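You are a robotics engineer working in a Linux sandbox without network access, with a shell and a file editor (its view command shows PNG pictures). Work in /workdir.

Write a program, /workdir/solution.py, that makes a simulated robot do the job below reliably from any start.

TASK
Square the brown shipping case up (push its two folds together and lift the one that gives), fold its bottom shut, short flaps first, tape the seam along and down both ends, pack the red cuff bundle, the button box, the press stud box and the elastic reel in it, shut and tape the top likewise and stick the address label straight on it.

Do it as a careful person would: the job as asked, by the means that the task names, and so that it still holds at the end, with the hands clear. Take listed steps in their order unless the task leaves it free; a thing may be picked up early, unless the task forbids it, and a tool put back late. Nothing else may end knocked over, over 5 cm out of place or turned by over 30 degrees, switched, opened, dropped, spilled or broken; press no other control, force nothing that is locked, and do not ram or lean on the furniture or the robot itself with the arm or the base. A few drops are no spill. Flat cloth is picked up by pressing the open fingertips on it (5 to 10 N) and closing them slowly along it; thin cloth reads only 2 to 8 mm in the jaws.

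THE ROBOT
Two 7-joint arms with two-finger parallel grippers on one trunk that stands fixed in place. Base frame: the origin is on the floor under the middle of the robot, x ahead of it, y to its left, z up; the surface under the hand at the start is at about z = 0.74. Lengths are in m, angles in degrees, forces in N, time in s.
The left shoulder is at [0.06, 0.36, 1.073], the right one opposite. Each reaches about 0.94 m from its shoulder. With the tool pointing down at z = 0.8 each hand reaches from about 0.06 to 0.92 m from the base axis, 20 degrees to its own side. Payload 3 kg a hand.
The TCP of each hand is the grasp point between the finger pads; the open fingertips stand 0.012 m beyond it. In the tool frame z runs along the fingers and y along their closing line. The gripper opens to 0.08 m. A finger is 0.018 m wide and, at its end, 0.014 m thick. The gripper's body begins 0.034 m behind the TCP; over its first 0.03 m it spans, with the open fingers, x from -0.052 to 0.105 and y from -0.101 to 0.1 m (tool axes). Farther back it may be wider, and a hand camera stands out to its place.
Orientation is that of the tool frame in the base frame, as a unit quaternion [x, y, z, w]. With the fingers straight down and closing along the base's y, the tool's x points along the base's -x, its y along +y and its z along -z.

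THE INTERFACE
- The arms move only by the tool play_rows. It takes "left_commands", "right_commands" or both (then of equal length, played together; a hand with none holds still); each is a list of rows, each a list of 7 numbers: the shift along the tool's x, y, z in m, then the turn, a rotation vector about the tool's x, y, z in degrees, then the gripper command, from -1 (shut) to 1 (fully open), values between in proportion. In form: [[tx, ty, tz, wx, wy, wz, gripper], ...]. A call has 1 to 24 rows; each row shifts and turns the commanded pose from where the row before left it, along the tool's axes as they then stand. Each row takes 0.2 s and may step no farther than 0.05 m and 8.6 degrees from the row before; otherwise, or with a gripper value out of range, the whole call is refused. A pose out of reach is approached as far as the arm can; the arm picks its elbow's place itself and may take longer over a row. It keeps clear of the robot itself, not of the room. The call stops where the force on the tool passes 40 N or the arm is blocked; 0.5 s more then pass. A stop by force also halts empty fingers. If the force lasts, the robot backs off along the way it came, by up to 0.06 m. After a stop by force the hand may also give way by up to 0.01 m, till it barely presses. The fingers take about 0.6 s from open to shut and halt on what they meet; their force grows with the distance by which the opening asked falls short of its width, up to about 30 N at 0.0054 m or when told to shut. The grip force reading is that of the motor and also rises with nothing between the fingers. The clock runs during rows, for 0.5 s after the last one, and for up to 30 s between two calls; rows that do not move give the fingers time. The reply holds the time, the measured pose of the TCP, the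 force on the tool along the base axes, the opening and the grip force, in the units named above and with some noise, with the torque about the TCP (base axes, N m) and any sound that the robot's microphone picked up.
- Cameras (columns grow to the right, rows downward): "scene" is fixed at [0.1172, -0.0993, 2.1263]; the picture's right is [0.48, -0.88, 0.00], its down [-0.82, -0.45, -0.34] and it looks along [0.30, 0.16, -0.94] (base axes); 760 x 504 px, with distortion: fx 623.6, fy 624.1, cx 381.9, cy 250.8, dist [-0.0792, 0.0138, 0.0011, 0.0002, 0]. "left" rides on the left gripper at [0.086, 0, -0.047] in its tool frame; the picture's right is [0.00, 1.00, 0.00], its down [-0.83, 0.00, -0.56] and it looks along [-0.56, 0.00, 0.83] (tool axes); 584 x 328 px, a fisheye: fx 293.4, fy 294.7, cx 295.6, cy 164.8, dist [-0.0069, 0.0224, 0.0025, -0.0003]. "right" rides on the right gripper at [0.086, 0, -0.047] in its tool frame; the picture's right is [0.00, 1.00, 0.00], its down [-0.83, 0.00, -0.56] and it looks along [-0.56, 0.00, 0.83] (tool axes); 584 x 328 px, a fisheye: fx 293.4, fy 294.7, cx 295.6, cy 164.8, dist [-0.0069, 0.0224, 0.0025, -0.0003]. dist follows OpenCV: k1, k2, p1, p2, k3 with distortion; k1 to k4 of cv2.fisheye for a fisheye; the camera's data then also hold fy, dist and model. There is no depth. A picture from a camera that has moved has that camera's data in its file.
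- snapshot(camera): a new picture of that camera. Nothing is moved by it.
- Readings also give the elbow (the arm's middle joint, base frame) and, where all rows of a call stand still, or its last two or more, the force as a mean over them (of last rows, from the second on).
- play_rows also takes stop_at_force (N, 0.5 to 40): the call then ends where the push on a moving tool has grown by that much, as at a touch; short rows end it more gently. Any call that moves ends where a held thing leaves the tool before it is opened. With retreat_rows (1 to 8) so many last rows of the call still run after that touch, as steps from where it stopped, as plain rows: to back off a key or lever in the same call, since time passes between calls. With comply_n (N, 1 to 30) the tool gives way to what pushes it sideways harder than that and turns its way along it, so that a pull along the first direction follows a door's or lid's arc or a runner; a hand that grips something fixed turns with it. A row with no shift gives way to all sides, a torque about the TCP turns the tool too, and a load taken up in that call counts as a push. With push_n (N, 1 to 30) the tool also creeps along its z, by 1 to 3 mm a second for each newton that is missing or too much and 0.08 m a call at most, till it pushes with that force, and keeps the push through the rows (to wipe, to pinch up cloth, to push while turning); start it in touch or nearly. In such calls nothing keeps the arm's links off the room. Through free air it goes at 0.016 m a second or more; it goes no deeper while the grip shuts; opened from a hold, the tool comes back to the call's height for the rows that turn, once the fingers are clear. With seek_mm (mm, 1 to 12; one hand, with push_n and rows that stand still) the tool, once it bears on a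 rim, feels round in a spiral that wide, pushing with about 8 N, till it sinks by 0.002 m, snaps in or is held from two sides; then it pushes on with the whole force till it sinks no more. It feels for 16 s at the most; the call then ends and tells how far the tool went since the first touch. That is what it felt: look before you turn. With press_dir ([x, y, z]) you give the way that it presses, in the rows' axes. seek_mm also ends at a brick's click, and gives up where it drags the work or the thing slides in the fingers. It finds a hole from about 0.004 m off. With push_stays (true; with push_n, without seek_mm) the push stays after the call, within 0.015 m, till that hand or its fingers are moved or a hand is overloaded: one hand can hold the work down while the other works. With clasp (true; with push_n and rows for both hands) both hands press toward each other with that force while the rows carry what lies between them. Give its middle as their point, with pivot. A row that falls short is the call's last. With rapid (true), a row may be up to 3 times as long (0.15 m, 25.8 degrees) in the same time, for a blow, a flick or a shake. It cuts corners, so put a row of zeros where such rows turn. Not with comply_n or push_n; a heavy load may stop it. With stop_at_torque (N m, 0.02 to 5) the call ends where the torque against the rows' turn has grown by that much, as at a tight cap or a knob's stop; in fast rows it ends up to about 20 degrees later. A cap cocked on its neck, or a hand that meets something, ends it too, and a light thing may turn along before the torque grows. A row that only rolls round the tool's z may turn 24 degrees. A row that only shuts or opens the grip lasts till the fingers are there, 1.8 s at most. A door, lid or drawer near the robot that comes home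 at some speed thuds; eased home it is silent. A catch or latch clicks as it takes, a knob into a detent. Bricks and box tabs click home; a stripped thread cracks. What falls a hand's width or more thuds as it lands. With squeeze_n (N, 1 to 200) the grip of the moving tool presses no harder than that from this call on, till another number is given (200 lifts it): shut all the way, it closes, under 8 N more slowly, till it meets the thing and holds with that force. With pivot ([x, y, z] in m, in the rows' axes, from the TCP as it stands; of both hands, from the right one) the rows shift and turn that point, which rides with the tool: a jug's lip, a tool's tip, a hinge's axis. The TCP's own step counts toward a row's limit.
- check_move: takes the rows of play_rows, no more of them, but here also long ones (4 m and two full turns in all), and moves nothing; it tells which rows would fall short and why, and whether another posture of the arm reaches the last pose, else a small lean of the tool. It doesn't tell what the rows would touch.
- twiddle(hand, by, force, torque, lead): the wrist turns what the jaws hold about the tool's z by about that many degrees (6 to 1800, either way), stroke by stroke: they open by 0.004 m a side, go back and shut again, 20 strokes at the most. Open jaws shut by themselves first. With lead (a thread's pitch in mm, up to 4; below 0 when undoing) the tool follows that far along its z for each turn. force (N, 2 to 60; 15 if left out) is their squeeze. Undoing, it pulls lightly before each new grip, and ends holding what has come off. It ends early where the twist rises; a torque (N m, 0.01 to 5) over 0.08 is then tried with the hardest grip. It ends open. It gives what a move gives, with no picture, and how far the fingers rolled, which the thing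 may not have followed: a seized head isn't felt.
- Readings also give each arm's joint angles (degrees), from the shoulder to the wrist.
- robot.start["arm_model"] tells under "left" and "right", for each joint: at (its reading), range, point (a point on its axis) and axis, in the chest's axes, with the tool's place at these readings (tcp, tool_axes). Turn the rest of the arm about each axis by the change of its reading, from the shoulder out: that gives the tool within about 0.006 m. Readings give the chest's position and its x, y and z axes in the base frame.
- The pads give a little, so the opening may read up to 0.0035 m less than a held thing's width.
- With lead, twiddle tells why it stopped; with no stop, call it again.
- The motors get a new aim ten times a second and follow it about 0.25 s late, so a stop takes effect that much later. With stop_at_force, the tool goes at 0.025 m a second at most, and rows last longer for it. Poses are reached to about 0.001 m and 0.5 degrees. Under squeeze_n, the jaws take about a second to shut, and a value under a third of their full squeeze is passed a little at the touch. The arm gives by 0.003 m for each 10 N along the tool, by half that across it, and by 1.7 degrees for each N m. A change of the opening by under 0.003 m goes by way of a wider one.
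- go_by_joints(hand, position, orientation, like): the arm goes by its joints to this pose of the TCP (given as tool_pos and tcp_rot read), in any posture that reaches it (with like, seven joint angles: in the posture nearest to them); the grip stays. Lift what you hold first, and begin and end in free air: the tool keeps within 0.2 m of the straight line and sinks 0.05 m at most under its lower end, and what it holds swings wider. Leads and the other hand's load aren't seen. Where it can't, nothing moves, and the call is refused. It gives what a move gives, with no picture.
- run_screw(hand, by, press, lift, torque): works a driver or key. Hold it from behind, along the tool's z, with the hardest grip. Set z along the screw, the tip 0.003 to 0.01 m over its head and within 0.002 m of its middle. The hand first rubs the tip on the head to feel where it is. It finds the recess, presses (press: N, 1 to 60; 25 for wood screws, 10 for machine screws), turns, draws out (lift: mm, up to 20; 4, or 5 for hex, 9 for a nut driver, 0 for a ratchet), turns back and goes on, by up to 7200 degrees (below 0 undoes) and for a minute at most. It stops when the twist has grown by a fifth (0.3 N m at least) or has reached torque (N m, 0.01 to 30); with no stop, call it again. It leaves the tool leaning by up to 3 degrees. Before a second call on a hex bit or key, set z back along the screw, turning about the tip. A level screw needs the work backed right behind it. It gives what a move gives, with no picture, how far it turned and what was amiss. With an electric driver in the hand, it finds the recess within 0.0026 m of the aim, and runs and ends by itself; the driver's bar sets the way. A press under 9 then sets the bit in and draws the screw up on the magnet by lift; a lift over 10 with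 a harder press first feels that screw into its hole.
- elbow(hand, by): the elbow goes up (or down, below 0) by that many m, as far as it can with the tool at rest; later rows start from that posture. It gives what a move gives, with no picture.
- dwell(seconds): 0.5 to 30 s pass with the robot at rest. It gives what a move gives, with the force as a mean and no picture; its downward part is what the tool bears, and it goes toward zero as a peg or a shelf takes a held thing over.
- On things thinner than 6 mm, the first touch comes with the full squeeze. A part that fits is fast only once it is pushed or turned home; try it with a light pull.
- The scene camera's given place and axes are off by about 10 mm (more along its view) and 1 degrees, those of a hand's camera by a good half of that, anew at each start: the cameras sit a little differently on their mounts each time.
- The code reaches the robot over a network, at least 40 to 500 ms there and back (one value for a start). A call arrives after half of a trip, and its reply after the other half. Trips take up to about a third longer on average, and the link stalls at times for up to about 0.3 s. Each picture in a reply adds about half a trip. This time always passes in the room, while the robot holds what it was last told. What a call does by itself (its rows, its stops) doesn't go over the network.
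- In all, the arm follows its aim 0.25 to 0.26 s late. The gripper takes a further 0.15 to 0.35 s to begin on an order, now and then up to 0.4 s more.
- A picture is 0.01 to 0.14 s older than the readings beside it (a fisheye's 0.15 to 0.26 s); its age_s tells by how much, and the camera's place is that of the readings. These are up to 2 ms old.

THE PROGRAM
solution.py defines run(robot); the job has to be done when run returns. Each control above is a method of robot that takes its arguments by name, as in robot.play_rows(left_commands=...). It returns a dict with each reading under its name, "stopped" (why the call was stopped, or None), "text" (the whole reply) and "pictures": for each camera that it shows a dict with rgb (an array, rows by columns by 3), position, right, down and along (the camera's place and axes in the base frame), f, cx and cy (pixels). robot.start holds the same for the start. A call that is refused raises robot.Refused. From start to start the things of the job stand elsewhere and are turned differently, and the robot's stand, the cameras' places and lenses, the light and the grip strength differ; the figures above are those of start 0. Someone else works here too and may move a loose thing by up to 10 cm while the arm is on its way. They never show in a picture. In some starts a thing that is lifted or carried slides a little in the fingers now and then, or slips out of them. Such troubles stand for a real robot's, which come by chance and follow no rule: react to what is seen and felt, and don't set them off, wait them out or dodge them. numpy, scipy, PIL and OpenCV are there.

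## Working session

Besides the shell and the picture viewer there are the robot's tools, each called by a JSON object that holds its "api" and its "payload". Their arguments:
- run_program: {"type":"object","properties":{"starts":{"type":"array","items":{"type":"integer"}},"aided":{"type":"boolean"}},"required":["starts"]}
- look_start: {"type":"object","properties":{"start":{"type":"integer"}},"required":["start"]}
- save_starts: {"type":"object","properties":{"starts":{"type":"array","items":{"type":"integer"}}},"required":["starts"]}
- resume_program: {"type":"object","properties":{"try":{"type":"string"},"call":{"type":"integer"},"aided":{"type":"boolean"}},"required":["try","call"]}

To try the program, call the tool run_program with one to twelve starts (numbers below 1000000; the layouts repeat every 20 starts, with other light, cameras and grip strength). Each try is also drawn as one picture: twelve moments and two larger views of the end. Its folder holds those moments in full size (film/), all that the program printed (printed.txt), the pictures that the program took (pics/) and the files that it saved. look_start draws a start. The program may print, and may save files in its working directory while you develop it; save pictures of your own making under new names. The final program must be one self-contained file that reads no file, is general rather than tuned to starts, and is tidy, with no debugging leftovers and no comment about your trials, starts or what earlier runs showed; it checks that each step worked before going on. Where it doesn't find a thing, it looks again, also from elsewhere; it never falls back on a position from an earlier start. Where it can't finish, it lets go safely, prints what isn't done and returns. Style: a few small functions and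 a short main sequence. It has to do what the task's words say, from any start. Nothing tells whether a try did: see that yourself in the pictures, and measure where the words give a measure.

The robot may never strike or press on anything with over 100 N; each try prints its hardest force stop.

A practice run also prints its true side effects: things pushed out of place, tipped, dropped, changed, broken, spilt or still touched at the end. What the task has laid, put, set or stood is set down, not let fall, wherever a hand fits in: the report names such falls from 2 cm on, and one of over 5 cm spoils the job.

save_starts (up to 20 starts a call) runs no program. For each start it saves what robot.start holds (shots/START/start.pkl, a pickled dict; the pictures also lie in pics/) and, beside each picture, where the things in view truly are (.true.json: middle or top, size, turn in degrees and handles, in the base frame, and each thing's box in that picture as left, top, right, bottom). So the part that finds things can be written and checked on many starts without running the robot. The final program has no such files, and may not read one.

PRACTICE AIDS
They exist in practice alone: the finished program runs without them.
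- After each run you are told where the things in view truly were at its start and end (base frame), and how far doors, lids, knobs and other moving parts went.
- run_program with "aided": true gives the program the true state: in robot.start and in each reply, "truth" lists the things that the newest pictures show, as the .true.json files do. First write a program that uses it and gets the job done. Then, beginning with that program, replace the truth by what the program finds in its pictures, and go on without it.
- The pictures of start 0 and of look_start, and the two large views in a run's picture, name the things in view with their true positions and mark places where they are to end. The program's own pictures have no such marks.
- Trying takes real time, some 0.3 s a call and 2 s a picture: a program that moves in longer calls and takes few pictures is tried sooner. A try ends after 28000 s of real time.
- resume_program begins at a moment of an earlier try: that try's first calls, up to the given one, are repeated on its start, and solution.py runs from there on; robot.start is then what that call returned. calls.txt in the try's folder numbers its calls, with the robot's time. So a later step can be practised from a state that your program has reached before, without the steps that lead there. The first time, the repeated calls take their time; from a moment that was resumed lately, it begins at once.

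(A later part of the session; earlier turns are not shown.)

```bash
cd /workdir; cat src/a_geo.py src/b_see.py
```

```text
"""Squares up, tapes, packs and labels the shipping case with two arms."""
import itertools

import cv2
import numpy as np
from scipy.optimize import least_squares
from scipy.spatial import ConvexHull
from scipy.spatial.transform import Rotation

HANDS = ('left', 'right')
X, Y, UP = np.eye(3)
TABLE = .74


class Trouble(Exception):
    """A step did not work."""


def check(good, what):
    if not good:
        raise Trouble(what)


# ---------------------------------------------------------------- geometry (a pose is a 4 x 4 matrix)

def vec(*v):
    return np.array(v, float)


def sind(a):
    return np.sin(np.radians(a))


def cosd(a):
    return np.cos(np.radians(a))


def shift(*v):
    T = np.eye(4)
    T[:3, 3] = np.ravel(v)
    return T


def turn(axis, degrees):
    T = np.eye(4)
    T[:3, :3] = Rotation.from_rotvec(axis * np.radians(degrees)).as_matrix()
    return T


def spot(x, y, yaw):
    """The frame of a thing that stands on the table."""
    return shift(x, y, TABLE) @ turn(UP, yaw)


def yaw_of(T):
    return np.degrees(np.arctan2(T[1, 0], T[0, 0]))


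def planar(T):
    return vec(T[0, 3], T[1, 3], yaw_of(T))


def put(T, points):
    return np.asarray(points) @ T[:3, :3].T + T[:3, 3]


def inv(T):
    return np.linalg.inv(T)


def apart(a, b):
    """Distance and angle between two poses."""
    return np.linalg.norm(a[:3, 3] - b[:3, 3]), np.degrees(Rotation.from_matrix(a[:3, :3].T @ b[:3, :3]).magnitude())


def blend(a, b, n):
    """n even steps from pose a to pose b."""
    axis = Rotation.from_matrix(a[:3, :3].T @ b[:3, :3]).as_rotvec(degrees=True)
    return [shift((b[:3, 3] - a[:3, 3]) * k / n) @ a @ turn(axis, k / n) for k in range(1, n + 1)]


def count(a, b, step, swivel):
    distance, angle = apart(a, b)
    return max(1, int(np.ceil(max(distance / step, angle / swivel) - 1e-6)))


def lifted(T, height):
    return shift(0, 0, height) @ T


# ---------------------------------------------------------------- seeing

CAMERA = shift(.086, 0, -.047) @ turn(Y, -34) @ turn(UP, 90)


class View:
    """A picture of a hand camera; its colours are log ratios to those of the table."""

    def __init__(self, picture, hand, gap):
        self.hand, self.gap, self.rgb = hand, gap, picture['rgb']
        self.pose = np.eye(4)
        self.pose[:3] = np.c_[picture['right'], picture['down'], picture['along'], picture['position']]
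        self.focal, self.centre = vec(picture['f'], picture['fy']), vec(picture['cx'], picture['cy'])
        self.lens = [*picture['dist'][::-1], 1]
        logs = np.log(cv2.GaussianBlur(self.rgb.astype(np.float32), (0, 0), .7) + 3)
        self.colour = logs @ np.float32([[1, 0, 0], [-1, -1, 1], [0, 1, 0]])

    def correct(self, mount, table):
        self.pose, self.colour = self.pose @ mount, self.colour - table
        return self

    def pixels(self, rays):
        r = np.hypot(rays[..., :1], rays[..., 1:2]) + 1e-9
        t = np.minimum(np.arctan2(r, rays[..., 2:]), 1.4)
        return rays[..., :2] * t * np.polyval(self.lens, t * t) / r * self.focal + self.centre

    def sample(self, image, points, outside=0):
        """The image's values where a grid of points in the room is seen."""
        pixels = np.float32(self.pixels(put(inv(self.pose), points)))
        return cv2.remap(image, pixels, None, cv2.INTER_LINEAR, borderValue=(outside,) * 3)

    def weight(self, tint):
        """How much each pixel has the tint, from -1 to 1; 0 where the hand's own fingers are."""
        fingers = [np.vstack([brick((-.011, .011), (-.002, .018), (.014,)), brick((-.011, .011), (-.002, .036), (-.034,))])
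                   * (1, side, 1) + (0, side * self.gap / 2, 0) for side in (1, -1)]
        hidden = draw([self.pixels(put(inv(CAMERA), finger)) for finger in fingers], self.rgb.shape[:2])
        return np.float32(np.clip(tint(*np.moveaxis(self.colour, -1, 0)), -1, 1) * (hidden == 0))


def plane(height, cell, xs=(.15, 1.15), ys=(-.8, .8)):
    x, y = np.mgrid[xs[0]:xs[1]:cell, ys[0]:ys[1]:cell]
    return np.dstack([x, y, np.full_like(x, TABLE + height)])


def table_colour(views):
    found = np.vstack([v.sample(v.colour, plane(0, .01, (.55, .72), (-.6, .6)), 99).reshape(-1, 3) for v in views])
    found = found[found[:, 2] < 6]
    colour = np.median(found, 0)
    for _ in range(10):
        colour = found[np.hypot(*(found - colour)[:, :2].T) < .035].mean(0)
    return colour


def landmarks(view, table):
    """Rays to the picture's features, whether they lie on bare table, and their descriptors."""
    grid = plane(0, .0012)
    grey = cv2.createCLAHE(3, (4, 4)).apply(cv2.cvtColor(view.rgb, cv2.COLOR_RGB2GRAY))
    seen = view.sample(cv2.erode(np.full_like(grey, 255), np.ones((9, 9)), borderValue=0), grid)
    keys, descriptors = cv2.SIFT_create(2000, contrastThreshold=.015).detectAndCompute(view.sample(grey, grid), seen)
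    points = grid[0, 0] + .0012 * np.array([[k.pt[1] - .25, k.pt[0] - .25, 0] for k in keys])
    strange = cv2.dilate(np.hypot(*(cv2.blur(view.colour, (3, 3)) - table).T[:2]).T, np.ones((9, 9)))
    rays = put(inv(view.pose), points)
    return np.c_[rays / np.linalg.norm(rays, axis=1)[:, None], view.sample(strange, points[None])[0] < .07], descriptors


def calibrate(views, tables):
    """Each camera's true place on its mount: rays to one feature must meet, on bare table at its height."""
    marks = [landmarks(v, tables[v.hand]) for v in views]
    pairs = np.array([[i, j, *marks[i][0][m.queryIdx], *marks[j][0][m.trainIdx]]
                      for i in range(len(views)) for j in range(i)
                      for m, n in cv2.BFMatcher().knnMatch(marks[i][1], marks[j][1], k=2) if m.distance < .8 * n.distance])

    def mounts(x):
        return {hand: shift(m[:3]) @ turn(m[3:], 1) for hand, m in zip(HANDS, x.reshape(2, 6))}

    def meet(x, pairs):
        mount = mounts(x)
        A, B = np.array([v.pose @ mount[v.hand] for v in views])[pairs[:, :2].T.astype(int)]
        a, b = np.einsum('nij,nj->ni', A[:, :3, :3], pairs[:, 2:5]), np.einsum('nij,nj->ni', B[:, :3, :3], pairs[:, 6:9])
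        n, base = np.cross(a, b), B[:, :3, 3] - A[:, :3, 3]
        sine = np.linalg.norm(n, axis=1) + 1e-9
        return (base * n).sum(1) / sine, A[:, 2, 3] + a[:, 2] * (np.cross(base, b) * n).sum(1) / sine ** 2 - TABLE, sine

    x, spread = np.zeros(12), np.tile([.006] * 3 + [.6] * 3, 2)
    for gate in (.02, .006, .003):
        miss, height, sine = meet(x, pairs)
        good = (abs(miss) < gate) & (sine > .15) & (abs(height - .1) < .15)
        kept, bare = pairs[good], (pairs[:, 5] * pairs[:, 9] * (abs(height) < 2 * gate))[good]

        def errors(x):
            miss, height, sine = meet(x, kept)
            return np.r_[miss / gate * 4, height * sine * bare / gate * 3, x / spread]
        x = least_squares(errors, x, x_scale=spread, loss='soft_l1').x
    return mounts(x)


def brick(xs, ys, zs):
    return np.array([[x, y, z] for x in xs for y in ys for z in zs], float)


def drum(x, y, radius, zs):
    return np.array([[x + radius * cosd(a), y + radius * sind(a), z] for a in range(0, 360, 15) for z in zs])


def card(r, b, _):
    t = 6.5 * r - 5.1 * b
    return np.where((t < -1.1) | (.62 * r + .78 * b > .2), -.1, 2.2 * t - 1.1)


def red(r, b, _):
    return np.minimum(5 * (r - .45), 6 * (b + .15))


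def neutral(r, b, _):
    return 10 * (b - .13)


def white(r, b, light):
    return np.minimum(4 * (light + .1), 14 * (b - .14))


class Thing:
    """What a thing looks like: convex solids of one tint; it is sought at a height and at some yaws."""

    def __init__(self, name, tint, solids, height, yaws):
        self.name, self.tint, self.solids, self.height, self.yaws = name, tint, solids, height, yaws


ALL_ROUND = range(-90, 90, 5)
FLAT = Thing('shipping case', card, [brick((-.107, .259), (-.125, .125), (0, .009))], .008, range(-150, -20, 3))
GUN = Thing('tape gun', red, [drum(.036, .0095, .035, (.0535,)), brick((-.151, -.026), (-.026, -.0095), (.012, .046))], .05, range(-90, 90, 4))
LABEL = Thing('address label', white, [brick((-.057, .057), (-.038, .038), (.075,))], .075, range(-80, 80, 4))
TRAY = Thing('tray', neutral, [brick((-.1, .1), (-.135, .135), (0, .016))], .012, ALL_ROUND)
LEAFLET = Thing('leaflet', white, [brick((0, .05), (-.21, .21), (0,))], 0, range(-40, 40, 2))
CUFFS = Thing('red cuff bundle', red, [brick((-.056, .056), (-.025, .025), (.004, .04))], .035, ALL_ROUND)
BUTTONS = Thing('button box', lambda r, b, _: 5 * (b - r - .75), [brick((-.0375, .0375), (-.024, .024), (.004, .04))], .035, ALL_ROUND)
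STUDS = Thing('press stud box', lambda r, b, _: 6 * (-r - b - .02), [brick((-.033, .033), (-.022, .022), (.004, .044))], .04, ALL_ROUND)
REEL = Thing('elastic reel', white, [drum(0, 0, .0178, (.048,))], .048, [0])


def draw(outlines, shape):
    image = np.zeros(shape, np.uint8)
    for outline in outlines:
        cv2.fillConvexPoly(image, cv2.convexHull(np.int32(np.round(outline * 16))), 255, cv2.LINE_AA, 4)
    return image


def search(views, thing, allowed):
    """The best match for the thing's outline in a map of the table, and how clear that match is (up to 2)."""
    cell, grid = .004, plane(thing.height, .004)
    maps = np.array([v.sample(v.weight(thing.tint), grid, np.nan) for v in views])
    chart = np.float32(np.nansum(maps, 0) / np.maximum(np.isfinite(maps).sum(0), 1))
    if thing is not REEL:
        chart = cv2.morphologyEx(chart, cv2.MORPH_CLOSE, cv2.getStructuringElement(cv2.MORPH_ELLIPSE, (13, 13)))
    half, mask = int(max(np.hypot(*s.T[:2]).max() for s in thing.solids) / cell) + 6, allowed(grid)
    best = (-9, None)
    for yaw in thing.yaws:
        inside = np.float32(draw([put(turn(UP, yaw), s)[:, 1::-1] / cell + half for s in thing.solids], (2 * half + 1,) * 2))
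        ring = cv2.dilate(inside, cv2.getStructuringElement(cv2.MORPH_ELLIPSE, (7, 7))) - inside
        match = np.where(mask, cv2.filter2D(chart, -1, inside / inside.sum() - ring / ring.sum()), -9)
        if match.max() > best[0]:
            best = (match.max(), vec(*grid.reshape(-1, 3)[match.argmax(), :2], yaw))
    return best


def fit(views, tint, solids, x, steps, slack=.03):
    """Adjusts x until the silhouette of solids(x) covers the tint best; also gives the mean tint in it."""
    corners, windows = np.vstack(solids(x)), []
    middle = (corners.max(0) + corners.min(0)) / 2
    for view in views:
        eye = view.pose[:3, 3]
        axes = Rotation.align_vectors([middle - eye], [UP])[0].as_matrix()
        seen = (corners - eye) @ axes
        span = min(2., ((abs(seen[:, :2]).max(1) + slack) / np.maximum(seen[:, 2], .02)).max())
        across, down = np.meshgrid(*[np.linspace(-span, span, 401)] * 2)
        weight = view.sample(view.weight(tint), eye + np.dstack([across, down, np.ones_like(down)]) @ axes.T)
        windows.append((eye, axes, 200 / span, weight))

    def cover(x):
        total, area, parts = 0, 0, solids(x)
        for eye, axes, scale, weight in windows:
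            seen = [(s - eye) @ axes for s in parts]
            image = draw([s[:, :2] / np.maximum(s[:, 2:], .02) * scale + 200 for s in seen], weight.shape)
            total += cv2.sumElems(cv2.multiply(weight, image, dtype=cv2.CV_32F))[0]
            area += cv2.sumElems(cv2.multiply(abs(weight), image, dtype=cv2.CV_32F))[0]
        return total, total / max(area, 5000)

    best, steps = cover(x), np.diag(steps)
    for _ in range(6):
        for _ in range(10):
            before = best
            for step in (*steps, *-steps):
                trial = cover(x + step)
                if trial > best:
                    best, x = trial, x + step
            if best is before:
                break
        steps = steps / 2
    return x, best[1]


def refit(views, thing, frame):
    """The thing's frame near a guess, and the mean tint in its silhouette there."""
    x, tint = fit(views, thing.tint, lambda x: [put(spot(*x), s) for s in thing.solids], planar(frame), (.004, .004, 4))
    return spot(*x), tint


def locate(views, thing, allowed):
    """The thing's frame on the table, or None where these views don't show it."""
    clear, x = search(views, thing, allowed)
    if thing is LEAFLET:
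        return spot(*x) if clear > .35 else None
    return refit(views, thing, spot(*x))[0] if clear > .55 else None


def near(T, radius):
    return lambda grid: np.hypot(*(grid - T[:3, 3]).T[:2]).T < radius


def front_edge(views):
    """How far ahead the table begins."""
    grid = plane(0, .004, ys=(-.5, .5))
    bare = np.array([v.sample(v.weight(lambda r, b, light: np.minimum(.1 - np.hypot(r, b), light + .5)), grid, np.nan) for v in views])
    share = (bare > 0).sum((0, 2)) / np.maximum(np.isfinite(bare).sum((0, 2)), 1)
    return grid[np.argmax(np.convolve(np.minimum(share, .3), [1] * 8 + [-1] * 8, 'same')[:130]), 0, 0]
```

```bash
cd /workdir; cat src/c_arms.py src/d_ways.py
```

```text
# ---------------------------------------------------------------- the arms

SHOULDER = {'left': vec(.06, .36, 1.073), 'right': vec(.06, -.36, 1.073)}
LIMITS = np.radians([[-164, 164], [-99, 99], [-164, 164], [6, 174], [-164, 164], [-33, 179], [-209, 119]])
UPPER, FORE = vec(.0825, 0, .316), vec(-.0825, 0, .384)
HIGH = TABLE + .37


def leaning(lean):
    """Fingers down and closing along y, the camera toward +x, the wrist leaning that way."""
    return turn(Y, lean) @ turn(X, 180)


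def postures(hand, T):
    """All joint postures that give a pose, sampled over the last joint."""
    def about(axis, q):
        return Rotation.from_euler(axis, q[:, None])
    sign, q7 = (1 if hand == 'right' else -1), np.linspace(*LIMITS[6], 90)
    link = Rotation.from_matrix(T[:3, :3]) * about('z', -sign * q7)
    wrist = T[:3, 3] + link.apply(vec(.088, 0, -.207)) - SHOULDER[hand]
    bend = ((wrist ** 2).sum(1) - UPPER @ UPPER - FORE @ FORE) / (2 * np.linalg.norm(UPPER) * np.linalg.norm(FORE))
    q4 = np.arccos(np.clip(bend, -1, 1)) + np.arctan2(.0825, .316) + np.arctan2(.0825, .384)
    m, k = -about('y', -q4).apply(UPPER) - FORE, link.inv().apply(-wrist)
    side, found = m[:, 0] ** 2 - k[:, 1] ** 2, []
    for x in (np.sqrt(abs(side)), -np.sqrt(abs(side))):
        q6 = (np.arctan2(x, m[:, 2]) - np.arctan2(k[:, 0], k[:, 2]) + 1.8) % (2 * np.pi) - 1.8
        q5 = (np.arctan2(m[:, 1], m[:, 0]) - np.arctan2(k[:, 1], x) + np.pi) % (2 * np.pi) - np.pi
        M = (link * (about('y', q4) * about('z', q5) * about('y', q6)).inv()).as_matrix()
        f = np.where(M[:, 0, 2] < 0, -1, 1)
        q1, q3 = np.arctan2(f * M[:, 1, 2], f * M[:, 0, 2]), np.arctan2(f * M[:, 2, 1], -f * M[:, 2, 0])
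        q2 = f * np.arccos(np.clip(M[:, 2, 2], -1, 1))
        found.append(np.c_[sign * q1, q2, sign * q3, q4, sign * q5, q6, q7][(side > 0) & (abs(bend) < 1)])
    return np.vstack(found)


def ease(hand, way):
    """How far (degrees) the arm can stay from its joint limits along a way, and the posture to begin it in."""
    way = way[:1] + [T for a, b in zip(way, way[1:]) for T in blend(a, b, count(a, b, .06, 15))]
    value, later = None, None
    for T in way[::-1]:
        Q = postures(hand, T)
        if not len(Q):
            return -99, None
        awkward = 7 * abs(np.sin(Q[:, 1]) * np.sin(Q[:, 2])) + abs(Q[:, 2]) + .5 * abs(Q[:, 0])
        worth = np.minimum(np.degrees(np.minimum(Q - LIMITS[:, 0], LIMITS[:, 1] - Q).min(1)), 30) - awkward
        if later is not None:
            jump = abs(Q[:, None] - later[None])[..., [1, 3, 4, 5, 6]].max(2)
            worth = np.minimum(worth, np.where(jump < .6, value - .2 * jump, -99).max(1)) - .01 * awkward
        value, later = worth, Q
    return value.max(), np.degrees(later[value.argmax()])


class Arms:
    """Moves the hands through poses in the base frame, and keeps what they feel and hear."""

    def __init__(self, robot):
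        self.robot, self.now, self.heard = robot, robot.start, []
        self.aim = {hand: self.pose(hand) for hand in HANDS}
        self.grip = {hand: 1. for hand in HANDS}
        self.mounts = self.tables = None

    def pose(self, hand):
        T = shift(self.now[hand + '_tool_pos'])
        T[:3, :3] = Rotation.from_quat(self.now[hand + '_tcp_rot']).as_matrix()
        return T

    def force(self, hand):
        return np.array(self.now[hand + '_force'])

    def gap(self, hand):
        return self.now[hand + '_finger_gap']

    def note(self, reply):
        self.now = reply
        self.heard += [word for line in reply['text'].split('\n') if line.startswith('heard:') for word in line[7:].split(', ')]
        return reply['stopped']

    def trust(self, *hands):
        """Counts further moves from where the hands truly are."""
        for hand in hands:
            self.aim[hand] = shift(self.pose(hand)[:3, 3] - self.aim[hand][:3, 3]) @ self.aim[hand]

    def move(self, ways, step=.045, swivel=8, still=0, **options):
        """Plays one list of poses for each hand; true if it ended early at the touch asked for."""
        rows = {hand: [] for hand in ways}
        for poses in zip(*ways.values()):
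            n = max(count(self.aim[hand], T, step, swivel) for hand, T in zip(ways, poses))
            for hand, T in zip(ways, poses):
                for after in blend(self.aim[hand], T, n):
                    change = inv(self.aim[hand]) @ after
                    twist = Rotation.from_matrix(change[:3, :3]).as_rotvec(degrees=True)
                    rows[hand].append([*change[:3, 3].tolist(), *twist.tolist(), self.grip[hand]])
                    self.aim[hand] = after
        rows = {hand + '_commands': r + [[0.] * 6 + [self.grip[hand]]] * still for hand, r in rows.items()}
        for first in range(0, max(map(len, rows.values())), 24):
            stopped = self.note(self.robot.play_rows(**{key: r[first:first + 24] for key, r in rows.items()}, **options))
            if stopped and 'stop_at_force' in options and 'now the measured' not in stopped:
                self.trust(*ways)
                return True
            if stopped or 'reach' in self.now['text']:
                self.aim = {hand: self.pose(hand) for hand in HANDS}
                raise Trouble(stopped or 'a pose was out of reach')
        return False

    def go(self, hand, *poses, **options):
        return self.move({hand: poses}, **options)

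    def open(self, hand, width):
        self.grip[hand] = float(np.clip(width / .04 - 1, -1, 1))

    def jaws(self, hand, width, **options):
        self.open(hand, width)
        self.go(hand, self.aim[hand], still=6, **options)
        return self.gap(hand)

    def wait(self, seconds):
        self.note(self.robot.dwell(seconds=seconds))

    def by(self, hand, change, **options):
        return self.go(hand, shift(change) @ self.aim[hand], **options)

    def press(self, hand, direction, force, most, done=lambda: False):
        """Feels its way on in small steps till the hand presses with the force; gives how far it went and how hard."""
        self.wait(.6)
        free, went, felt = self.force(hand), 0, 0
        while felt < .8 * force and went < most and not done():
            step = np.clip((force - felt) * .0004, .001, .003)
            self.by(hand, direction * step, still=3)
            went, felt = went + step, (free - self.force(hand)) @ direction
        return went, felt

    def rise(self, *hands):
        low = [hand for hand in hands if self.aim[hand][2, 3] < HIGH - .01]
        if low:
            self.move({hand: [raised(hand, self.aim[hand])] for hand in low})

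    def by_joints(self, hand, way):
        """Goes to the start of a way in the posture that suits all of it; false if the robot finds no path."""
        like = ease(hand, way)[1]
        check(like is not None, 'a pose is out of reach')
        try:
            stopped = self.note(self.robot.go_by_joints(
                hand=hand, position=way[0][:3, 3].tolist(), like=like.tolist(),
                orientation=Rotation.from_matrix(way[0][:3, :3]).as_quat().tolist()))
        except self.robot.Refused:
            return False
        self.aim[hand] = self.pose(hand) if stopped else way[0]
        check(not stopped, stopped)
        return True

    def swing(self, ways):
        """Brings each hand high over the start of its way, in the posture that suits the whole way."""
        self.rise(*ways)
        ways = {hand: [raised(hand, way[0]), *way] for hand, way in ways.items()}
        stuck = [hand for hand in ways if not self.by_joints(hand, ways[hand])]
        stuck = [hand for hand in stuck if len(stuck) == len(ways) or not self.by_joints(hand, ways[hand])]
        for hand in stuck:
            self.by_joints(hand, [parked(hand)])
        for hand in stuck:
            if not self.by_joints(hand, ways[hand]):
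                self.go(hand, ways[hand][0])

    def park(self, *hands):
        self.swing({hand: [parked(hand)] for hand in hands})

    def look(self, *hands):
        self.move({hand: [self.aim[hand]] for hand in hands}, still=1)
        views = [View(self.robot.snapshot(camera=hand)['pictures'][hand], hand, self.gap(hand)) for hand in hands]
        return [v.correct(self.mounts[v.hand], self.tables[v.hand]) for v in views] if self.mounts else views


def raised(hand, T):
    """A pose high over T, drawn toward the shoulder where the arm would be too short."""
    T = lifted(T, max(0, HIGH - T[2, 3]))
    arm = (put(T, (0, 0, -.207)) - SHOULDER[hand]) * (1, 1, 0)
    return shift(arm * min(0, .68 / np.linalg.norm(arm) - 1)) @ T


def overview(hand, number):
    """One of six poses from which the hand's camera sees much of the table."""
    x, y, azimuth, tilt = ((.38, .22, 180, 20), (.55, .4, 90, 25), (.74, .22, 10, 15),
                           (.62, .3, 45, 5), (.48, .5, 120, 10), (.46, .2, 165, 30))[number]
    side = 1 if hand == 'left' else -1
    return spot(x, y * side, azimuth * side) @ shift(0, 0, .52) @ leaning(tilt - 34) @ shift(-.086, 0, .047)


def parked(hand):
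    return spot(.5, .42 if hand == 'left' else -.42, 180) @ shift(0, 0, .4) @ leaning(0)


# ---------------------------------------------------------------- the case, and the hands' ways round it
# The case's frame lies on the table under its middle, with x along the seam. A side's frame is turned so
# that x points out of that wall. A flap's angle is 0 when it stands up and 90 when it is shut.

SHORT, LONG = 0, 90
HALF = {SHORT: .1135, LONG: .0785}
FLAP, SKIN = .0755, .00175
INVERTED, UPRIGHT = .1783, .1046


def flap(top, pair, angle):
    return shift(HALF[pair] - SKIN, 0, top - SKIN * (1 if pair == LONG else 3)) @ turn(Y, -angle)


def case_solids(frame, top, skew, short, long):
    sheared = frame @ vec([1, cosd(skew), 0, 0], [0, sind(skew), 0, 0], [0, 0, 1, 0], [0, 0, 0, 1])
    walls = brick((-HALF[SHORT], HALF[SHORT]), (-HALF[LONG], HALF[LONG]), (0, top - .003))
    flaps = [put(turn(UP, pair + side) @ flap(top, pair, angle), brick((-SKIN, SKIN), (-width, width), (0, FLAP)))
             for pair, angle, width in ((SHORT, short, .072), (LONG, long, .108)) for side in (0, 180)]
    return [put(sheared, solid) for solid in [walls, *flaps]]


def sides(frame, pair):
    """The two opposite sides, by the hand that takes each."""
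    one, other = frame @ turn(UP, pair), frame @ turn(UP, pair + 180)
    return dict(zip(HANDS, (one, other) if one[:3, 0] @ vec(-.13, 1, 0) > 0 else (other, one)))


def paired(frame, pair, poses):
    return {hand: [side @ T for T in poses] for hand, side in sides(frame, pair).items()}


def touching(face, lean):
    """The hand whose fingertips rest on the origin of a face with the normal x."""
    T, normal = leaning(lean), face[:3, 0]
    return shift(face[:3, 3] - .012 * T[:3, 2] + .009 * abs(normal @ T[:3, 0]) * normal) @ T


def on_top(x, height, lean):
    return touching(shift(x, 0, height) @ turn(Y, -90), lean)


def spreading(top, pair, angle, off=0):
    face = flap(top, pair, angle) @ shift(-SKIN - off, 0, .058) @ turn(UP, 180)
    return touching(face, np.interp(angle, [-140, -90], [25, 18]))


def folding(top, pair, angle):
    """Upright fingers bring a flap up by its edge, then lean and press it down nearer to its crease."""
    if angle <= 0:
        edge = put(flap(top, pair, angle), (SKIN, 0, FLAP))
        return shift(edge) @ leaning(np.interp(angle, [-80, -35], [22, 0])) @ shift(.009, 0, np.interp(angle, [-80, 0], [0, .004]))
    last, radius, lean = (140, .032, 25) if pair == SHORT else (90, .043, 33)
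    face = flap(top, pair, angle) @ shift(SKIN, 0, np.interp(angle, [0, last], [.0595, radius]))
    return touching(face, np.interp(angle, [0, 60], [0, lean]))


def viewing(frame, pair, top):
    over = shift(.104, 0, top + .235) @ leaning(0)
    return {hand: [raised(hand, side @ over)] for hand, side in sides(frame, pair).items()}


def spread_way(top, pair, first, last):
    """One hand's way in four parts: in behind the flap, down onto it, bending it out, and back."""
    inside = spreading(top, pair, first, .016)
    return ([lifted(inside, .045)], [inside], [spreading(top, pair, a) for a in np.linspace(first, last, 9)],
            [*[spreading(top, pair, a) for a in np.linspace(last, -42, 4)], lifted(spreading(top, pair, -42), .04)])


def fold_way(top, pair, first, last, rest):
    """One hand's way in four parts: down outside the flap, bringing it up, folding it in, and back."""
    outside = shift(.012, 0, 0) @ folding(top, pair, first)
    return ([lifted(outside, .06), outside], [folding(top, pair, a) for a in np.linspace(first, 0, 6)],
            [folding(top, pair, a) for a in np.linspace(10, last, 10)],
            [*[folding(top, pair, a) for a in np.linspace(last, rest - 15, 5)], shift(.02, 0, .05) @ folding(top, pair, rest - 15)])


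def sparse(parts):
    return [part[k] for part in parts for k in sorted({0, len(part) - 1})]


def at_folds(flat, angle, squeeze, up=0, slack=0):
    """The hands at the two folds of the flat case, the right one raised so that the walls open by the angle."""
    right = shift(.1215 + .15 * cosd(angle) - squeeze + slack, 0, .0118 + .15 * sind(angle) + up)
    return {'left': [flat @ shift(squeeze - .1215, 0, .0145 + up) @ turn(UP, 180) @ leaning(0)], 'right': [flat @ right @ leaning(0)]}


def lying(flat, skew):
    """The frame of the partly opened case while it lies on its wall."""
    return flat @ shift(.075 * cosd(skew), .126, .0035 + .075 * sind(skew)) @ turn(X, 90)


def pinching(top, skew, along, bend=0):
    """The hand that holds the standing long flap on the case's +y side."""
    crease = shift(.075 * cosd(skew) + along, .075 * sind(skew) + SKIN, top - SKIN)
    return crease @ turn(X, -bend) @ shift(0, 0, .055) @ leaning(0)


def entering(flat, skew):
    """The right hand's way in to the upper bottom flap of the lying case; its lower finger goes under the edge."""
    case = lying(flat, skew)
    grip = case @ pinching(INVERTED, skew, -.04, 45)
    edge = put(case, (.075 * cosd(skew) - .04, .075 * sind(skew) + SKIN, INVERTED - SKIN + FLAP))
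    entry = shift(edge - grip[:3, 3]) @ grip @ shift(0, -.02, .012)
    return [lifted(entry @ shift(0, 0, -.05), .08), entry @ shift(0, 0, -.05), entry, grip]


def rolling(flat, skew, goal):
    """The pinching hand's way while the lying case is stood on end, bottom up, at the goal."""
    start, way = lying(flat, skew), []
    for share, frame in zip(np.linspace(0, 1, 10), [start, *blend(start, goal, 9)]):
        lowest = np.vstack(case_solids(frame, INVERTED, skew, 0, 0))[:, 2].min()
        way.append(lifted(frame, (share > 0) * (TABLE + .016 - lowest)) @ pinching(INVERTED, skew, -.04, 45 - 45 * share))
    return way


def squaring(held, angle, off=0):
    """The left fingertip on the end wall, with the back wall held; held is the frame of the squared case."""
    corner = held @ shift(-.11, .075, .16)
    tip = put(corner @ turn(UP, angle), (-np.interp(angle, [20, 60], [.137, .125]), .0215 + off, 0))
    return shift(tip - held[:3, 3]) @ held @ turn(UP, 185 + .8 * max(0, angle - 90)) @ leaning(60)


def skewed(held, skew):
    return held @ shift(-.075 * cosd(skew), .075 - .075 * sind(skew), 0)


def clasping(height, off, lean=20):
    return touching(shift(HALF[LONG] + off, 0, height), lean)


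def flipping(frame, way, angles, height, off):
    """Both hands on the long walls while the case rolls end over end between them."""
    return {hand: [side @ shift(0, 0, height) @ turn(X, angle * sign) @ clasping(0, off, 60 + 55 * angle / 180) for angle in angles]
            for (hand, side), sign in zip(sides(frame, LONG).items(), (way, -way))}


def joined(*ways):
    return {hand: [T for part in ways for T in part[hand]] for hand in ways[0]}


# Each item's width and height, and its place in the case along and across the seam.
ITEMS = {CUFFS: (.05, .036, .062, .012), BUTTONS: (.048, .036, -.062, .018), STUDS: (.044, .04, 0, .036), REEL: (.053, .044, 0, -.036)}


def picking(item):
    return shift(0, 0, ITEMS[item][1] + .001) @ leaning(-25)


def stowing(item):
    """The hand's body fits into the case only in its middle, so it leans to reach the ends."""
    width, height, along, across = ITEMS[item]
    roll = 25 * np.sign(along)
    z = .0073 + (height - .003) * cosd(roll) + width / 2 * abs(sind(roll))
    return shift(along, across, z) @ turn(Y, -roll) @ turn(UP, 90 * np.sign(across)) @ leaning(-25)


# The gun's frame lies in its roller; the tape runs along the case's +x.
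ROLLER, TAIL = .012, .05
GUN_ROLLER = shift(.1415, -.0505, .029)
GUN_GRIP = shift(-.19, .0327, -.0137) @ turn(UP, 180) @ leaning(7)
FIRST_LEAN, TOP_LEAN, LAST_LEAN, CUT_LEAN = 24, 15, 80, 36


def gun_on(top, slope, lean, along=0, off=0):
    """The roller on the case's face of that slope (0: first end, 90: top, 180: last end), or round an edge."""
    edge = shift(HALF[SHORT] * np.sign(slope - 90), 0, top) @ turn(Y, slope)
    return shift(put(edge, (-ROLLER - off, 0, along))) @ turn(Y, lean + 90) @ turn(X, -90)


def taping(top):
    """The outline of the gun's way: in from above, up one end, along the seam, down the other end and out."""
    return [gun_on(top, 0, FIRST_LEAN, .1, .03), gun_on(top, 0, FIRST_LEAN, -TAIL, .02), gun_on(top, 90, TOP_LEAN, -.11),
            gun_on(top, 90, TOP_LEAN, .11), gun_on(top, 180, LAST_LEAN), gun_on(top, 180, LAST_LEAN, TAIL),
            gun_on(top, 180, CUT_LEAN, TAIL, .02), gun_on(top, 180, FIRST_LEAN, -.1, .02)]


def holding(top):
    """The left hand's two holds for taping: across the seam ahead of the gun, then on the rim beside it."""
    return on_top(.065, top, 25), turn(UP, -90) @ on_top(.06, top, 40)


# The label's frame has x along it, away from the end that is held.
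def nipping(x, z, pitch, roll):
    return shift(x, 0, z) @ turn(UP, 180) @ leaning(90 - pitch) @ turn(UP, roll)


def laying(roll):
    """The label's far end touches first; at last only the third of it that is held still slopes."""
    return [nipping(.057 - .114 * cosd(46), .114 * sind(46) + up, 35, roll) for up in (.08, .005)] + [
        nipping(-.019 - .038 * cosd(48), .038 * sind(48), 48, roll)]
```

```bash
cd /workdir; cat src/e_plan.py src/f_bench.py src/z_dev.py; cat mk
```

```text
# ---------------------------------------------------------------- choosing where to work

HAND_BALLS = vec([0, -.04, 0, .016], [0, .04, 0, .016], [-.035, 0, -.06, .024], [.093, 0, -.063, .027], [0, 0, -.13, .05],
                 [0, 0, -.21, .075], *[[0, y, -.062, .031] for y in (-.072, -.036, 0, .036, .072)])
BULK = [(TRAY, brick((-.1, .1), (-.135, .135), (-.1, .018))),
        (LABEL, brick((-.057, .087), (-.06, .06), (-.1, .077))),
        (GUN, brick((-.153, 0), (-.03, -.005), (-.1, .047))),
        (GUN, np.vstack([drum(.036, .0095, .056, (-.1, .054)), drum(.1415, -.0505, .014, (-.1, .054))])),
        (LEAFLET, np.vstack([brick((0, .25), (-.21, .21), (0,)), brick((.15, .16), (-.21, .21), (.265,))])),
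        (REEL, drum(0, 0, .0265, (0, .048))), *[(item, item.solids[0]) for item in (CUFFS, BUTTONS, STUDS)]]
TRUNK = brick((-.2, .14), (-.3, .3), (0, 1.3))
ENOUGH, NOTHING = 16, vec([0, 0, 9])


def balls(ways):
    poses = np.array([T for way in ways.values() for T in way])
    centres = np.einsum('nij,kj->nki', poses[:, :3, :3], HAND_BALLS[:, :3]) + poses[:, None, :3, 3]
    return centres.reshape(-1, 3), np.tile(HAND_BALLS[:, 3], len(poses))


def arm_line(hand, way):
    """Points along each pose's arm from the wrist back to the elbow, with the elbow up."""
    poses, shoulder = np.array(way), SHOULDER[hand]
    flange, top = (poses[:, :3, 3] - back * poses[:, :3, 2] for back in (.15, .22))
    ahead = (top - shoulder) * (1, 1, 0)
    wrist = top - .088 * ahead / np.linalg.norm(ahead, axis=1)[:, None]
    reach = np.linalg.norm(wrist - shoulder, axis=1)[:, None]
    along = (reach ** 2 - .047) / (2 * reach)
    elbow = shoulder + (wrist - shoulder) * along / reach + UP * np.sqrt(np.maximum(.107 - along ** 2, 0))
    return np.stack([flange, top, *[wrist + share * (elbow - wrist) for share in (0, .15, .3, .45, .6, .8)]], 1)


def elbow_room(ways):
    if len(ways) < 2:
        return 1
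    left, right = (arm_line(hand, ways[hand]) for hand in HANDS)
    radii = vec(.055, .06, .07, .095, .095, .095, .09, .08)
    return (np.linalg.norm(left[:, :, None] - right[:, None], axis=3) - radii - radii[:, None]).min()


def room(obstacles, centres, radii=0):
    return min((((centres @ planes[:, :3].T + planes[:, 3]).max(1) - radii).min() for planes in obstacles), default=1)


def best(options, obstacles):
    """Of options (choice, cost, list of ways, points of the load), the one that leaves the arms most freedom."""
    bounds = []
    for _, cost, moves, load in options:
        free = min(room(obstacles, load), *[min(room(obstacles, *balls(ways)), elbow_room(ways)) for ways in moves])
        bounds.append(min(ENOUGH, 600 * free) - cost)
    winner, score = None, -50
    for k in np.argsort(bounds)[::-1][:250]:
        choice, cost, moves, _ = options[k]
        worth = bounds[k]
        for hand, way in [pair for ways in moves for pair in ways.items()]:
            if worth > score:
                worth = min(worth, ease(hand, [raised(hand, way[0]), *way])[0] - cost)
        if worth > score:
            winner, score = choice, worth
    return winner, score


# ---------------------------------------------------------------- knowing where things are, and moving the case

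class Bench:
    """What is known of the things on the table."""

    def __init__(self, arms):
        self.arms, self.place, self.edge = arms, {}, None
        self.sought = [FLAT, GUN, LABEL, TRAY, LEAFLET, *ITEMS]
        self.case, self.top, self.skew, self.flaps = None, INVERTED, 0, {SHORT: 0, LONG: 0}

    def obstacles(self):
        solids = [put(self.place[thing], solid) for thing, solid in BULK if thing in self.place]
        return [ConvexHull(solid).equations for solid in [TRUNK, *solids]]

    def survey(self):
        """Finds all that is still sought; looks again from other places for what is missed."""
        arms, views = self.arms, []
        for numbers in ((0, 1, 2), (3, 4, 5)):
            arms.swing({hand: [overview(hand, k) for k in numbers] for hand in HANDS})
            for k in numbers:
                arms.move({hand: [overview(hand, k)] for hand in HANDS})
                views += arms.look(*HANDS)
            if not arms.mounts:
                arms.tables = {hand: table_colour([v for v in views if v.hand == hand]) for hand in HANDS}
                arms.mounts = calibrate(views, arms.tables)
                views = [v.correct(arms.mounts[v.hand], arms.tables[v.hand]) for v in views]
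                self.edge = front_edge(views)
            missed = [thing.name for thing in self.sought if not self.find(views, thing)]
            if not missed:
                return
        raise Trouble('I cannot find the ' + ', '.join(missed))

    def find(self, views, thing):
        def allowed(grid):
            if thing not in ITEMS:
                return grid[..., 0] > self.edge
            others = [near(self.place[item], .04)(grid) for item in ITEMS if thing is REEL and item is not REEL and item in self.place]
            return near(self.place[TRAY], .26)(grid) & ~np.any(others, 0)
        if thing in ITEMS and TRAY not in self.place:
            return False
        hands = ['right'] if thing in (GUN, LABEL) else HANDS if thing in (FLAT, LEAFLET) else ['left']
        frame = locate([v for v in views if v.hand in hands], thing, allowed)
        if frame is not None:
            self.place[thing] = frame
        return frame is not None

    def confirm(self, thing, *hands):
        """Looks again from close by, since things get moved."""
        frame, tint = refit(self.arms.look(*hands), thing, self.place[thing])
        check(tint > .2 and apart(frame, self.place[thing])[0] < .012, f'the {thing.name} has moved')
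        self.place[thing] = frame
        return frame

    def outline(self, frame):
        return case_solids(frame, self.top, self.skew, self.flaps[SHORT], self.flaps[LONG])

    def find_case(self, pair=None, ways=None):
        """Brings the hands over two opposite sides of the standing case, ready for ways(frame), and measures it."""
        def solids(x):
            return case_solids(spot(*x[:3]), self.top, *x[3:])
        for _ in range(4):
            before = self.case
            over = viewing(shift(before[:3, 3]), LONG, self.top) if pair is None else viewing(before, pair, self.top)
            self.arms.swing(joined(over, ways(before)) if ways else over)
            views, x = self.arms.look(*HANDS), vec(*planar(before), self.skew, *self.flaps.values())
            for size in (2, 1):
                x, tint = fit(views, card, solids, x, size * vec(.005, .005, 3, 3, 4, 4), .04 * size)
            self.case, self.skew, self.flaps = spot(*x[:3]), x[3], {SHORT: x[4], LONG: x[5]}
            if tint > .4 and apart(before, self.case)[0] < .03:
                return
        raise Trouble('I cannot make out the case')

    def rate(self, moves, yaws, load, stay=True, clasped=True):
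        """The best spot for the case for moves(frame), and its worth; it stays where it is if that will do."""
        def handling(frame):
            return [joined(viewing(frame, LONG, self.top), paired(frame, LONG, [clasping(self.top - .027, .02)]))]
        middle = (self.place[TRAY][1, 3] + self.place[GUN][1, 3]) / 2
        frames = [spot(self.edge + x, middle + y, yaw) for x in np.arange(.1, .35, .04) for y in np.arange(-.18, .19, .04) for yaw in yaws]
        options = []
        for frame in frames + [self.case, self.case @ turn(UP, 180)] * stay:
            distance, angle = apart(frame, self.case)
            angle = min(angle, 180 - angle)
            if put(frame, brick((-.11, .11), (-.075, .075), (0,)))[:, 0].min() > self.edge + .01:
                cost = 4 * (distance + angle > 1e-3) + 10 * distance + angle / 45
                options.append((frame, cost, [*moves(frame), *handling(frame) * clasped], put(frame, load)))
        return best(options, self.obstacles())

    def spot_for(self, *needs, **options):
        frame, score = self.rate(*needs, **options)
        check(score > -14, 'there is no room for the case')
        return frame

    def settle(self, moves, yaws, load):
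        """Carries the case to a spot that suits moves(frame): by a flap if they stand, else between the hands."""
        goal = self.spot_for(moves, yaws, load)
        if np.linalg.norm(goal[:3, 3] - self.case[:3, 3]) > 1e-6 or abs(sind(yaw_of(goal) - yaw_of(self.case))) > 1e-6:
            (self.carry_by_flap if abs(self.flaps[LONG]) < 12 and abs(self.flaps[SHORT]) < 30 else self.carry_by_walls)(goal)
        self.case = goal

    def carry_by_walls(self, goal):
        arms, height = self.arms, self.top - .027

        def ways(frame, off, up=0):
            return paired(frame, LONG, [clasping(height + up, off)])
        self.find_case(LONG, lambda frame: joined(ways(frame, 0), ways(goal, 0)))
        self.clasp(ways(self.case, .03, .09), ways(self.case, .018), ways(self.case, -.005))
        start, end = (sides(frame, LONG)['left'] for frame in (self.case, goal))
        frames = [start, *blend(start, end, count(start, end, .02, 5))]
        arms.move({hand: [lifted(f, .005) @ turn(UP, side) @ clasping(height, -.005) for f in frames]
                   for hand, side in zip(HANDS, (0, 180))}, step=.021, swivel=5.1)
        arms.move(joined(ways(goal, -.005, -.001), ways(goal, .02)), step=.005)
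        self.case = goal
        arms.move(ways(goal, .06, .15))

    def clasp(self, above, beside, pressed):
        arms = self.arms
        arms.grip = dict.fromkeys(HANDS, 1.)
        arms.move(above)
        arms.move(beside, step=.025, still=3)
        free = arms.force('left') - arms.force('right')
        arms.move(pressed, step=.005, still=3)
        squeeze = (arms.force('left') - arms.force('right') - free) @ sides(self.case, LONG)['left'][:3, 0] / 2
        check(squeeze > 4, 'the hands did not meet the case')

    def carry_by_flap(self, goal):
        def way(hand, side, camera, flip):
            grip = turn(UP, side) @ pinching(self.top, self.skew, 0) @ turn(UP, camera)
            start, end = self.case @ grip, goal @ turn(UP, flip) @ grip
            return {hand: [raised(hand, start), start, lifted(start, .008), lifted(end, .008), end]}
        choices = [(hand, *angles) for hand in HANDS for angles in itertools.product((0, 180), repeat=3)]
        turns = [apart(self.case, goal @ turn(UP, choice[3]))[1] for choice in choices]
        choice = best([(c, a / 30, [way(*c)], NOTHING) for c, a in zip(choices, turns)], self.obstacles())[0]
        check(choice, 'I cannot reach a flap')
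        hand, (_, start, *rest) = choice[0], way(*choice)[choice[0]]
        self.arms.park(*[other for other in HANDS if other != hand])
        self.pinch(hand, start, rest)
        self.arms.go(hand, *rest, step=.015, swivel=4)
        self.case = goal
        self.unpinch(hand)

    def pinch(self, hand, pose, later):
        arms = self.arms
        arms.open(hand, .05)
        arms.swing({hand: [pose, *later]})
        arms.go(hand, lifted(pose, .05))
        arms.go(hand, pose, step=.012)
        check(.0015 < arms.jaws(hand, 0) < .008, 'the fingers missed the flap')

    def unpinch(self, hand):
        held = self.arms.gap(hand)
        self.arms.jaws(hand, .03)
        self.arms.by(hand, .08 * UP)
        check(held > .0015, 'the case slipped from the fingers')


# ---------------------------------------------------------------- development only
import builtins, pickle, sys, time, traceback, base64
np.set_printoptions(precision=4, suppress=True, linewidth=170)
TRUTH = {}
def log(*a):
    for name in ('log.txt', 'trace.txt'):
        with open(name, 'a') as f: builtins.print(*a, file=f)
class Spy:
    def __init__(s, robot, n=0):
        s.r, s.start, s.Refused, s.n = robot, robot.start, robot.Refused, n; s.keep(robot.start)
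    def keep(s, rep):
        s.last = rep if 't' in rep else s.last
        for t in rep.get('truth') or []: TRUTH[t['name']] = t
        return rep
    def __getattr__(s, name):
        def call(**kw):
            s.n += 1
            try: rep = s.keep(getattr(s.r, name)(**kw))
            except s.Refused as e:
                log('  REFUSED', s.n, name, e, kw.get('hand'), np.round(kw.get('position', 0), 2), np.round(kw.get('like', 0)), s.last.get(kw.get('hand', 'left') + '_joint angles')); raise
            f = sys._getframe(1); where = []
            while f and f.f_code.co_name != 'run':
                if f.f_code.co_name not in ('move', 'go', 'by', 'look', '<listcomp>', '<dictcomp>', 'spy_find', 'spy_confirm', 'attempt'): where.append(f'{f.f_code.co_name}:{f.f_lineno}')
                f = f.f_back
            if name != 'snapshot':
                with open('joints.pkl', 'ab') as o: pickle.dump((s.n, name, kw, {k: v for k, v in rep.items() if k not in ('pictures', 'truth')}), o)
            extra = [l[:150] for l in rep['text'].split('\n') if (':' not in l[:22] and 'allow a turn' not in l) or l.startswith('heard')]
            with open('trace.txt', 'a') as o:
                if name == 'snapshot':
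                    builtins.print(s.n, 'snap', kw['camera'], where[:1], state(rep.get('truth')), file=o)
                else:
                    hs = [h for h in HANDS if h + '_commands' in kw or kw.get('hand') == h or name == 'dwell']
                    builtins.print(s.n, f"{rep['t']:.0f}s", '<'.join(where[:2]), *[f"{h[0]} {np.round(rep[h + '_tool_pos'], 3)} F{np.array(rep[h + '_force'])} T{np.linalg.norm(rep[h + '_ft_torque']):.2f} g{rep[h + '_finger_gap']} m{np.min([np.array(rep[h + '_joint angles']) - np.degrees(LIMITS[:, 0]), np.degrees(LIMITS[:, 1]) - rep[h + '_joint angles']]):.0f}" for h in hs], *extra, file=o)
            if PEEK and name != 'snapshot':
                T = {}
                for c in PEEK: s.n += 1; T.update({t['name']: t for t in s.r.snapshot(camera=c).get('truth') or []})
                with open('trace.txt', 'a') as o: builtins.print('      peek', state(T.values()), [t['centre'] for n, t in T.items() if n.endswith('back wall')], file=o)
            return rep
        return call
def state(truth):
    s = ''
    for t in truth or []:
        n = t['name']
        if n == 'brown shipping case' or n == 'address label' and t['tilt'] + abs(t['centre'][2] - .815) > .002: s += f" {n[-5:]} {t['centre']} {t['yaw']} {t['tilt']};"
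        elif 'now' in t and (abs(t['now']) > 1.5 and 'wall' not in n or 'wall' in n and 'w=' not in s): s += ' ' + ''.join(w[0] if w not in ('back', 'bottom') else w[:2] for w in n.split()[3:]) + f"={t['now']:g}"
    return s
SEEN = []
def spy_look(self, *hands, look=Arms.look):
    TRUTH.clear(); views = look(self, *hands); SEEN[:] = views; return views
Arms.look = spy_look
def true_case():
    W = {n.split()[3]: t for n, t in TRUTH.items() if n.endswith('wall')}; c = TRUTH.get('brown shipping case')
    if c: W['front'] = c
    for a, b in (('front', 'back'), ('left', 'right')):
        if a in W and b in W: return (np.array(W[a]['centre']) + W[b]['centre']) / 2, c['yaw'] if c else None
    return None, None
def spy_find(self, pair=None, ways=None, find=Bench.find_case):
    before = (self.case, self.top, self.skew, dict(self.flaps))
    try: find(self, pair, ways)
    finally:
        P, yaw = true_case(); err = '' if P is None else f"err {put(inv(self.case), P)[:2] * -1000} " + ('' if yaw is None else f'{(yaw_of(self.case) - yaw + 90) % 180 - 90:.1f}')
        log('  case', planar(self.case), f'skew {self.skew:.0f} flaps {self.flaps[SHORT]:.0f} {self.flaps[LONG]:.0f} moved {apart(before[0], self.case)[0] * 1000:.0f}', err, '|', state(TRUTH.values()).split(';')[-1])
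        with open('cases.pkl', 'ab') as f: pickle.dump((before, [(v.hand, v.gap, v.pose, cv2.imencode('.png', v.rgb)[1], v.focal, v.centre, v.lens) for v in SEEN], self.arms.tables, dict(TRUTH)), f)
Bench.find_case = spy_find
def spy_refit(views, thing, frame, refit=refit):
    new, tint = refit(views, thing, frame)
    if len(views) < 3: log(f'  refit {thing.name} tint {tint:.2f}', planar(inv(frame) @ new))
    return new, tint
refit = spy_refit
def spy_best(options, obstacles, best=best):
    t = time.process_time(); w, s = best(options, obstacles); log(f'  best of {len(options)}:', planar(w) if isinstance(w, np.ndarray) else w, f'{s:.0f} cpu {time.process_time() - t:.0f}'); return w, s
best = spy_best
def dump(bench, k, n):
    a = bench.arms; S = dict(k=k, n=n, place={t.name: T for t, T in bench.place.items()}, sought=[t.name for t in bench.sought],
        bench={key: v for key, v in vars(bench).items() if key not in ('arms', 'place', 'sought')}, arms={key: v for key, v in vars(a).items() if key not in ('robot', 'now')})
    with open('states.pkl', 'ab') as f: pickle.dump(S, f)
def restore(bench, S):
    N = {t.name: t for t in bench.sought}; bench.place = {N[n]: T for n, T in S['place'].items()}; bench.sought = [N[n] for n in S['sought']]
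    vars(bench).update(S['bench']); vars(bench.arms).update(S['arms'])
RESUME, LAST, PEEK = None, 99, []
def run(robot):
    S = pickle.loads(base64.b64decode(RESUME)) if RESUME else dict(k=0, n=0)
    robot = Spy(robot, S['n']); bench = Bench(Arms(robot))
    if RESUME: restore(bench, S)
    for k, (name, step, *args) in list(enumerate(steps()))[S['k']:LAST]:
        dump(bench, k, robot.n); log(f"#{k} {name} (call {robot.n}, t {robot.last['t']:.0f})")
        try: step(bench, *args)
        except (Trouble, robot.Refused) as e: log('TROUBLE', e, 'call', robot.n, [f'{f.name}:{f.lineno}' for f in traceback.extract_tb(e.__traceback__)][1:]); break
        except Exception as e: log(traceback.format_exc()); break
    log('end', robot.n, robot.last['t'], 'grip', robot.last['left_grip_force'], robot.last['right_grip_force'])
    robot.snapshot(camera='scene')
#!/usr/bin/env python3
"""./mk [final] | ./mk [last=N] [from=RUN:step] [add=file]"""
import sys,glob,pickle,base64,ast
o=dict(a.split('=',1) if '=' in a else (a,1) for a in sys.argv[1:])
s=''.join(open(f).read() for f in sorted(glob.glob('/workdir/src/*.py')) if 'final' not in o or 'z_dev' not in f)
if 'last' in o: s+=f"LAST = {o['last']}\n"
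if 'from' in o:
    r,k=o['from'].split(':'); f=open(f'/workdir/runs/{r}/states.pkl','rb')
    while True:
        S=pickle.load(f)
        if S['k']==int(k): break
    s+=f"RESUME = {base64.b64encode(pickle.dumps(S))!r}\n"; print('resume',r,'call',S['n'])
if 'peek' in o: s+=f"PEEK = {o['peek'].split(',')}\n"
if 'add' in o: s+=open(o['add']).read()
ast.parse(s); open('/workdir/solution.py','w').write(s); print(len(s.split('\n')),'lines')
```

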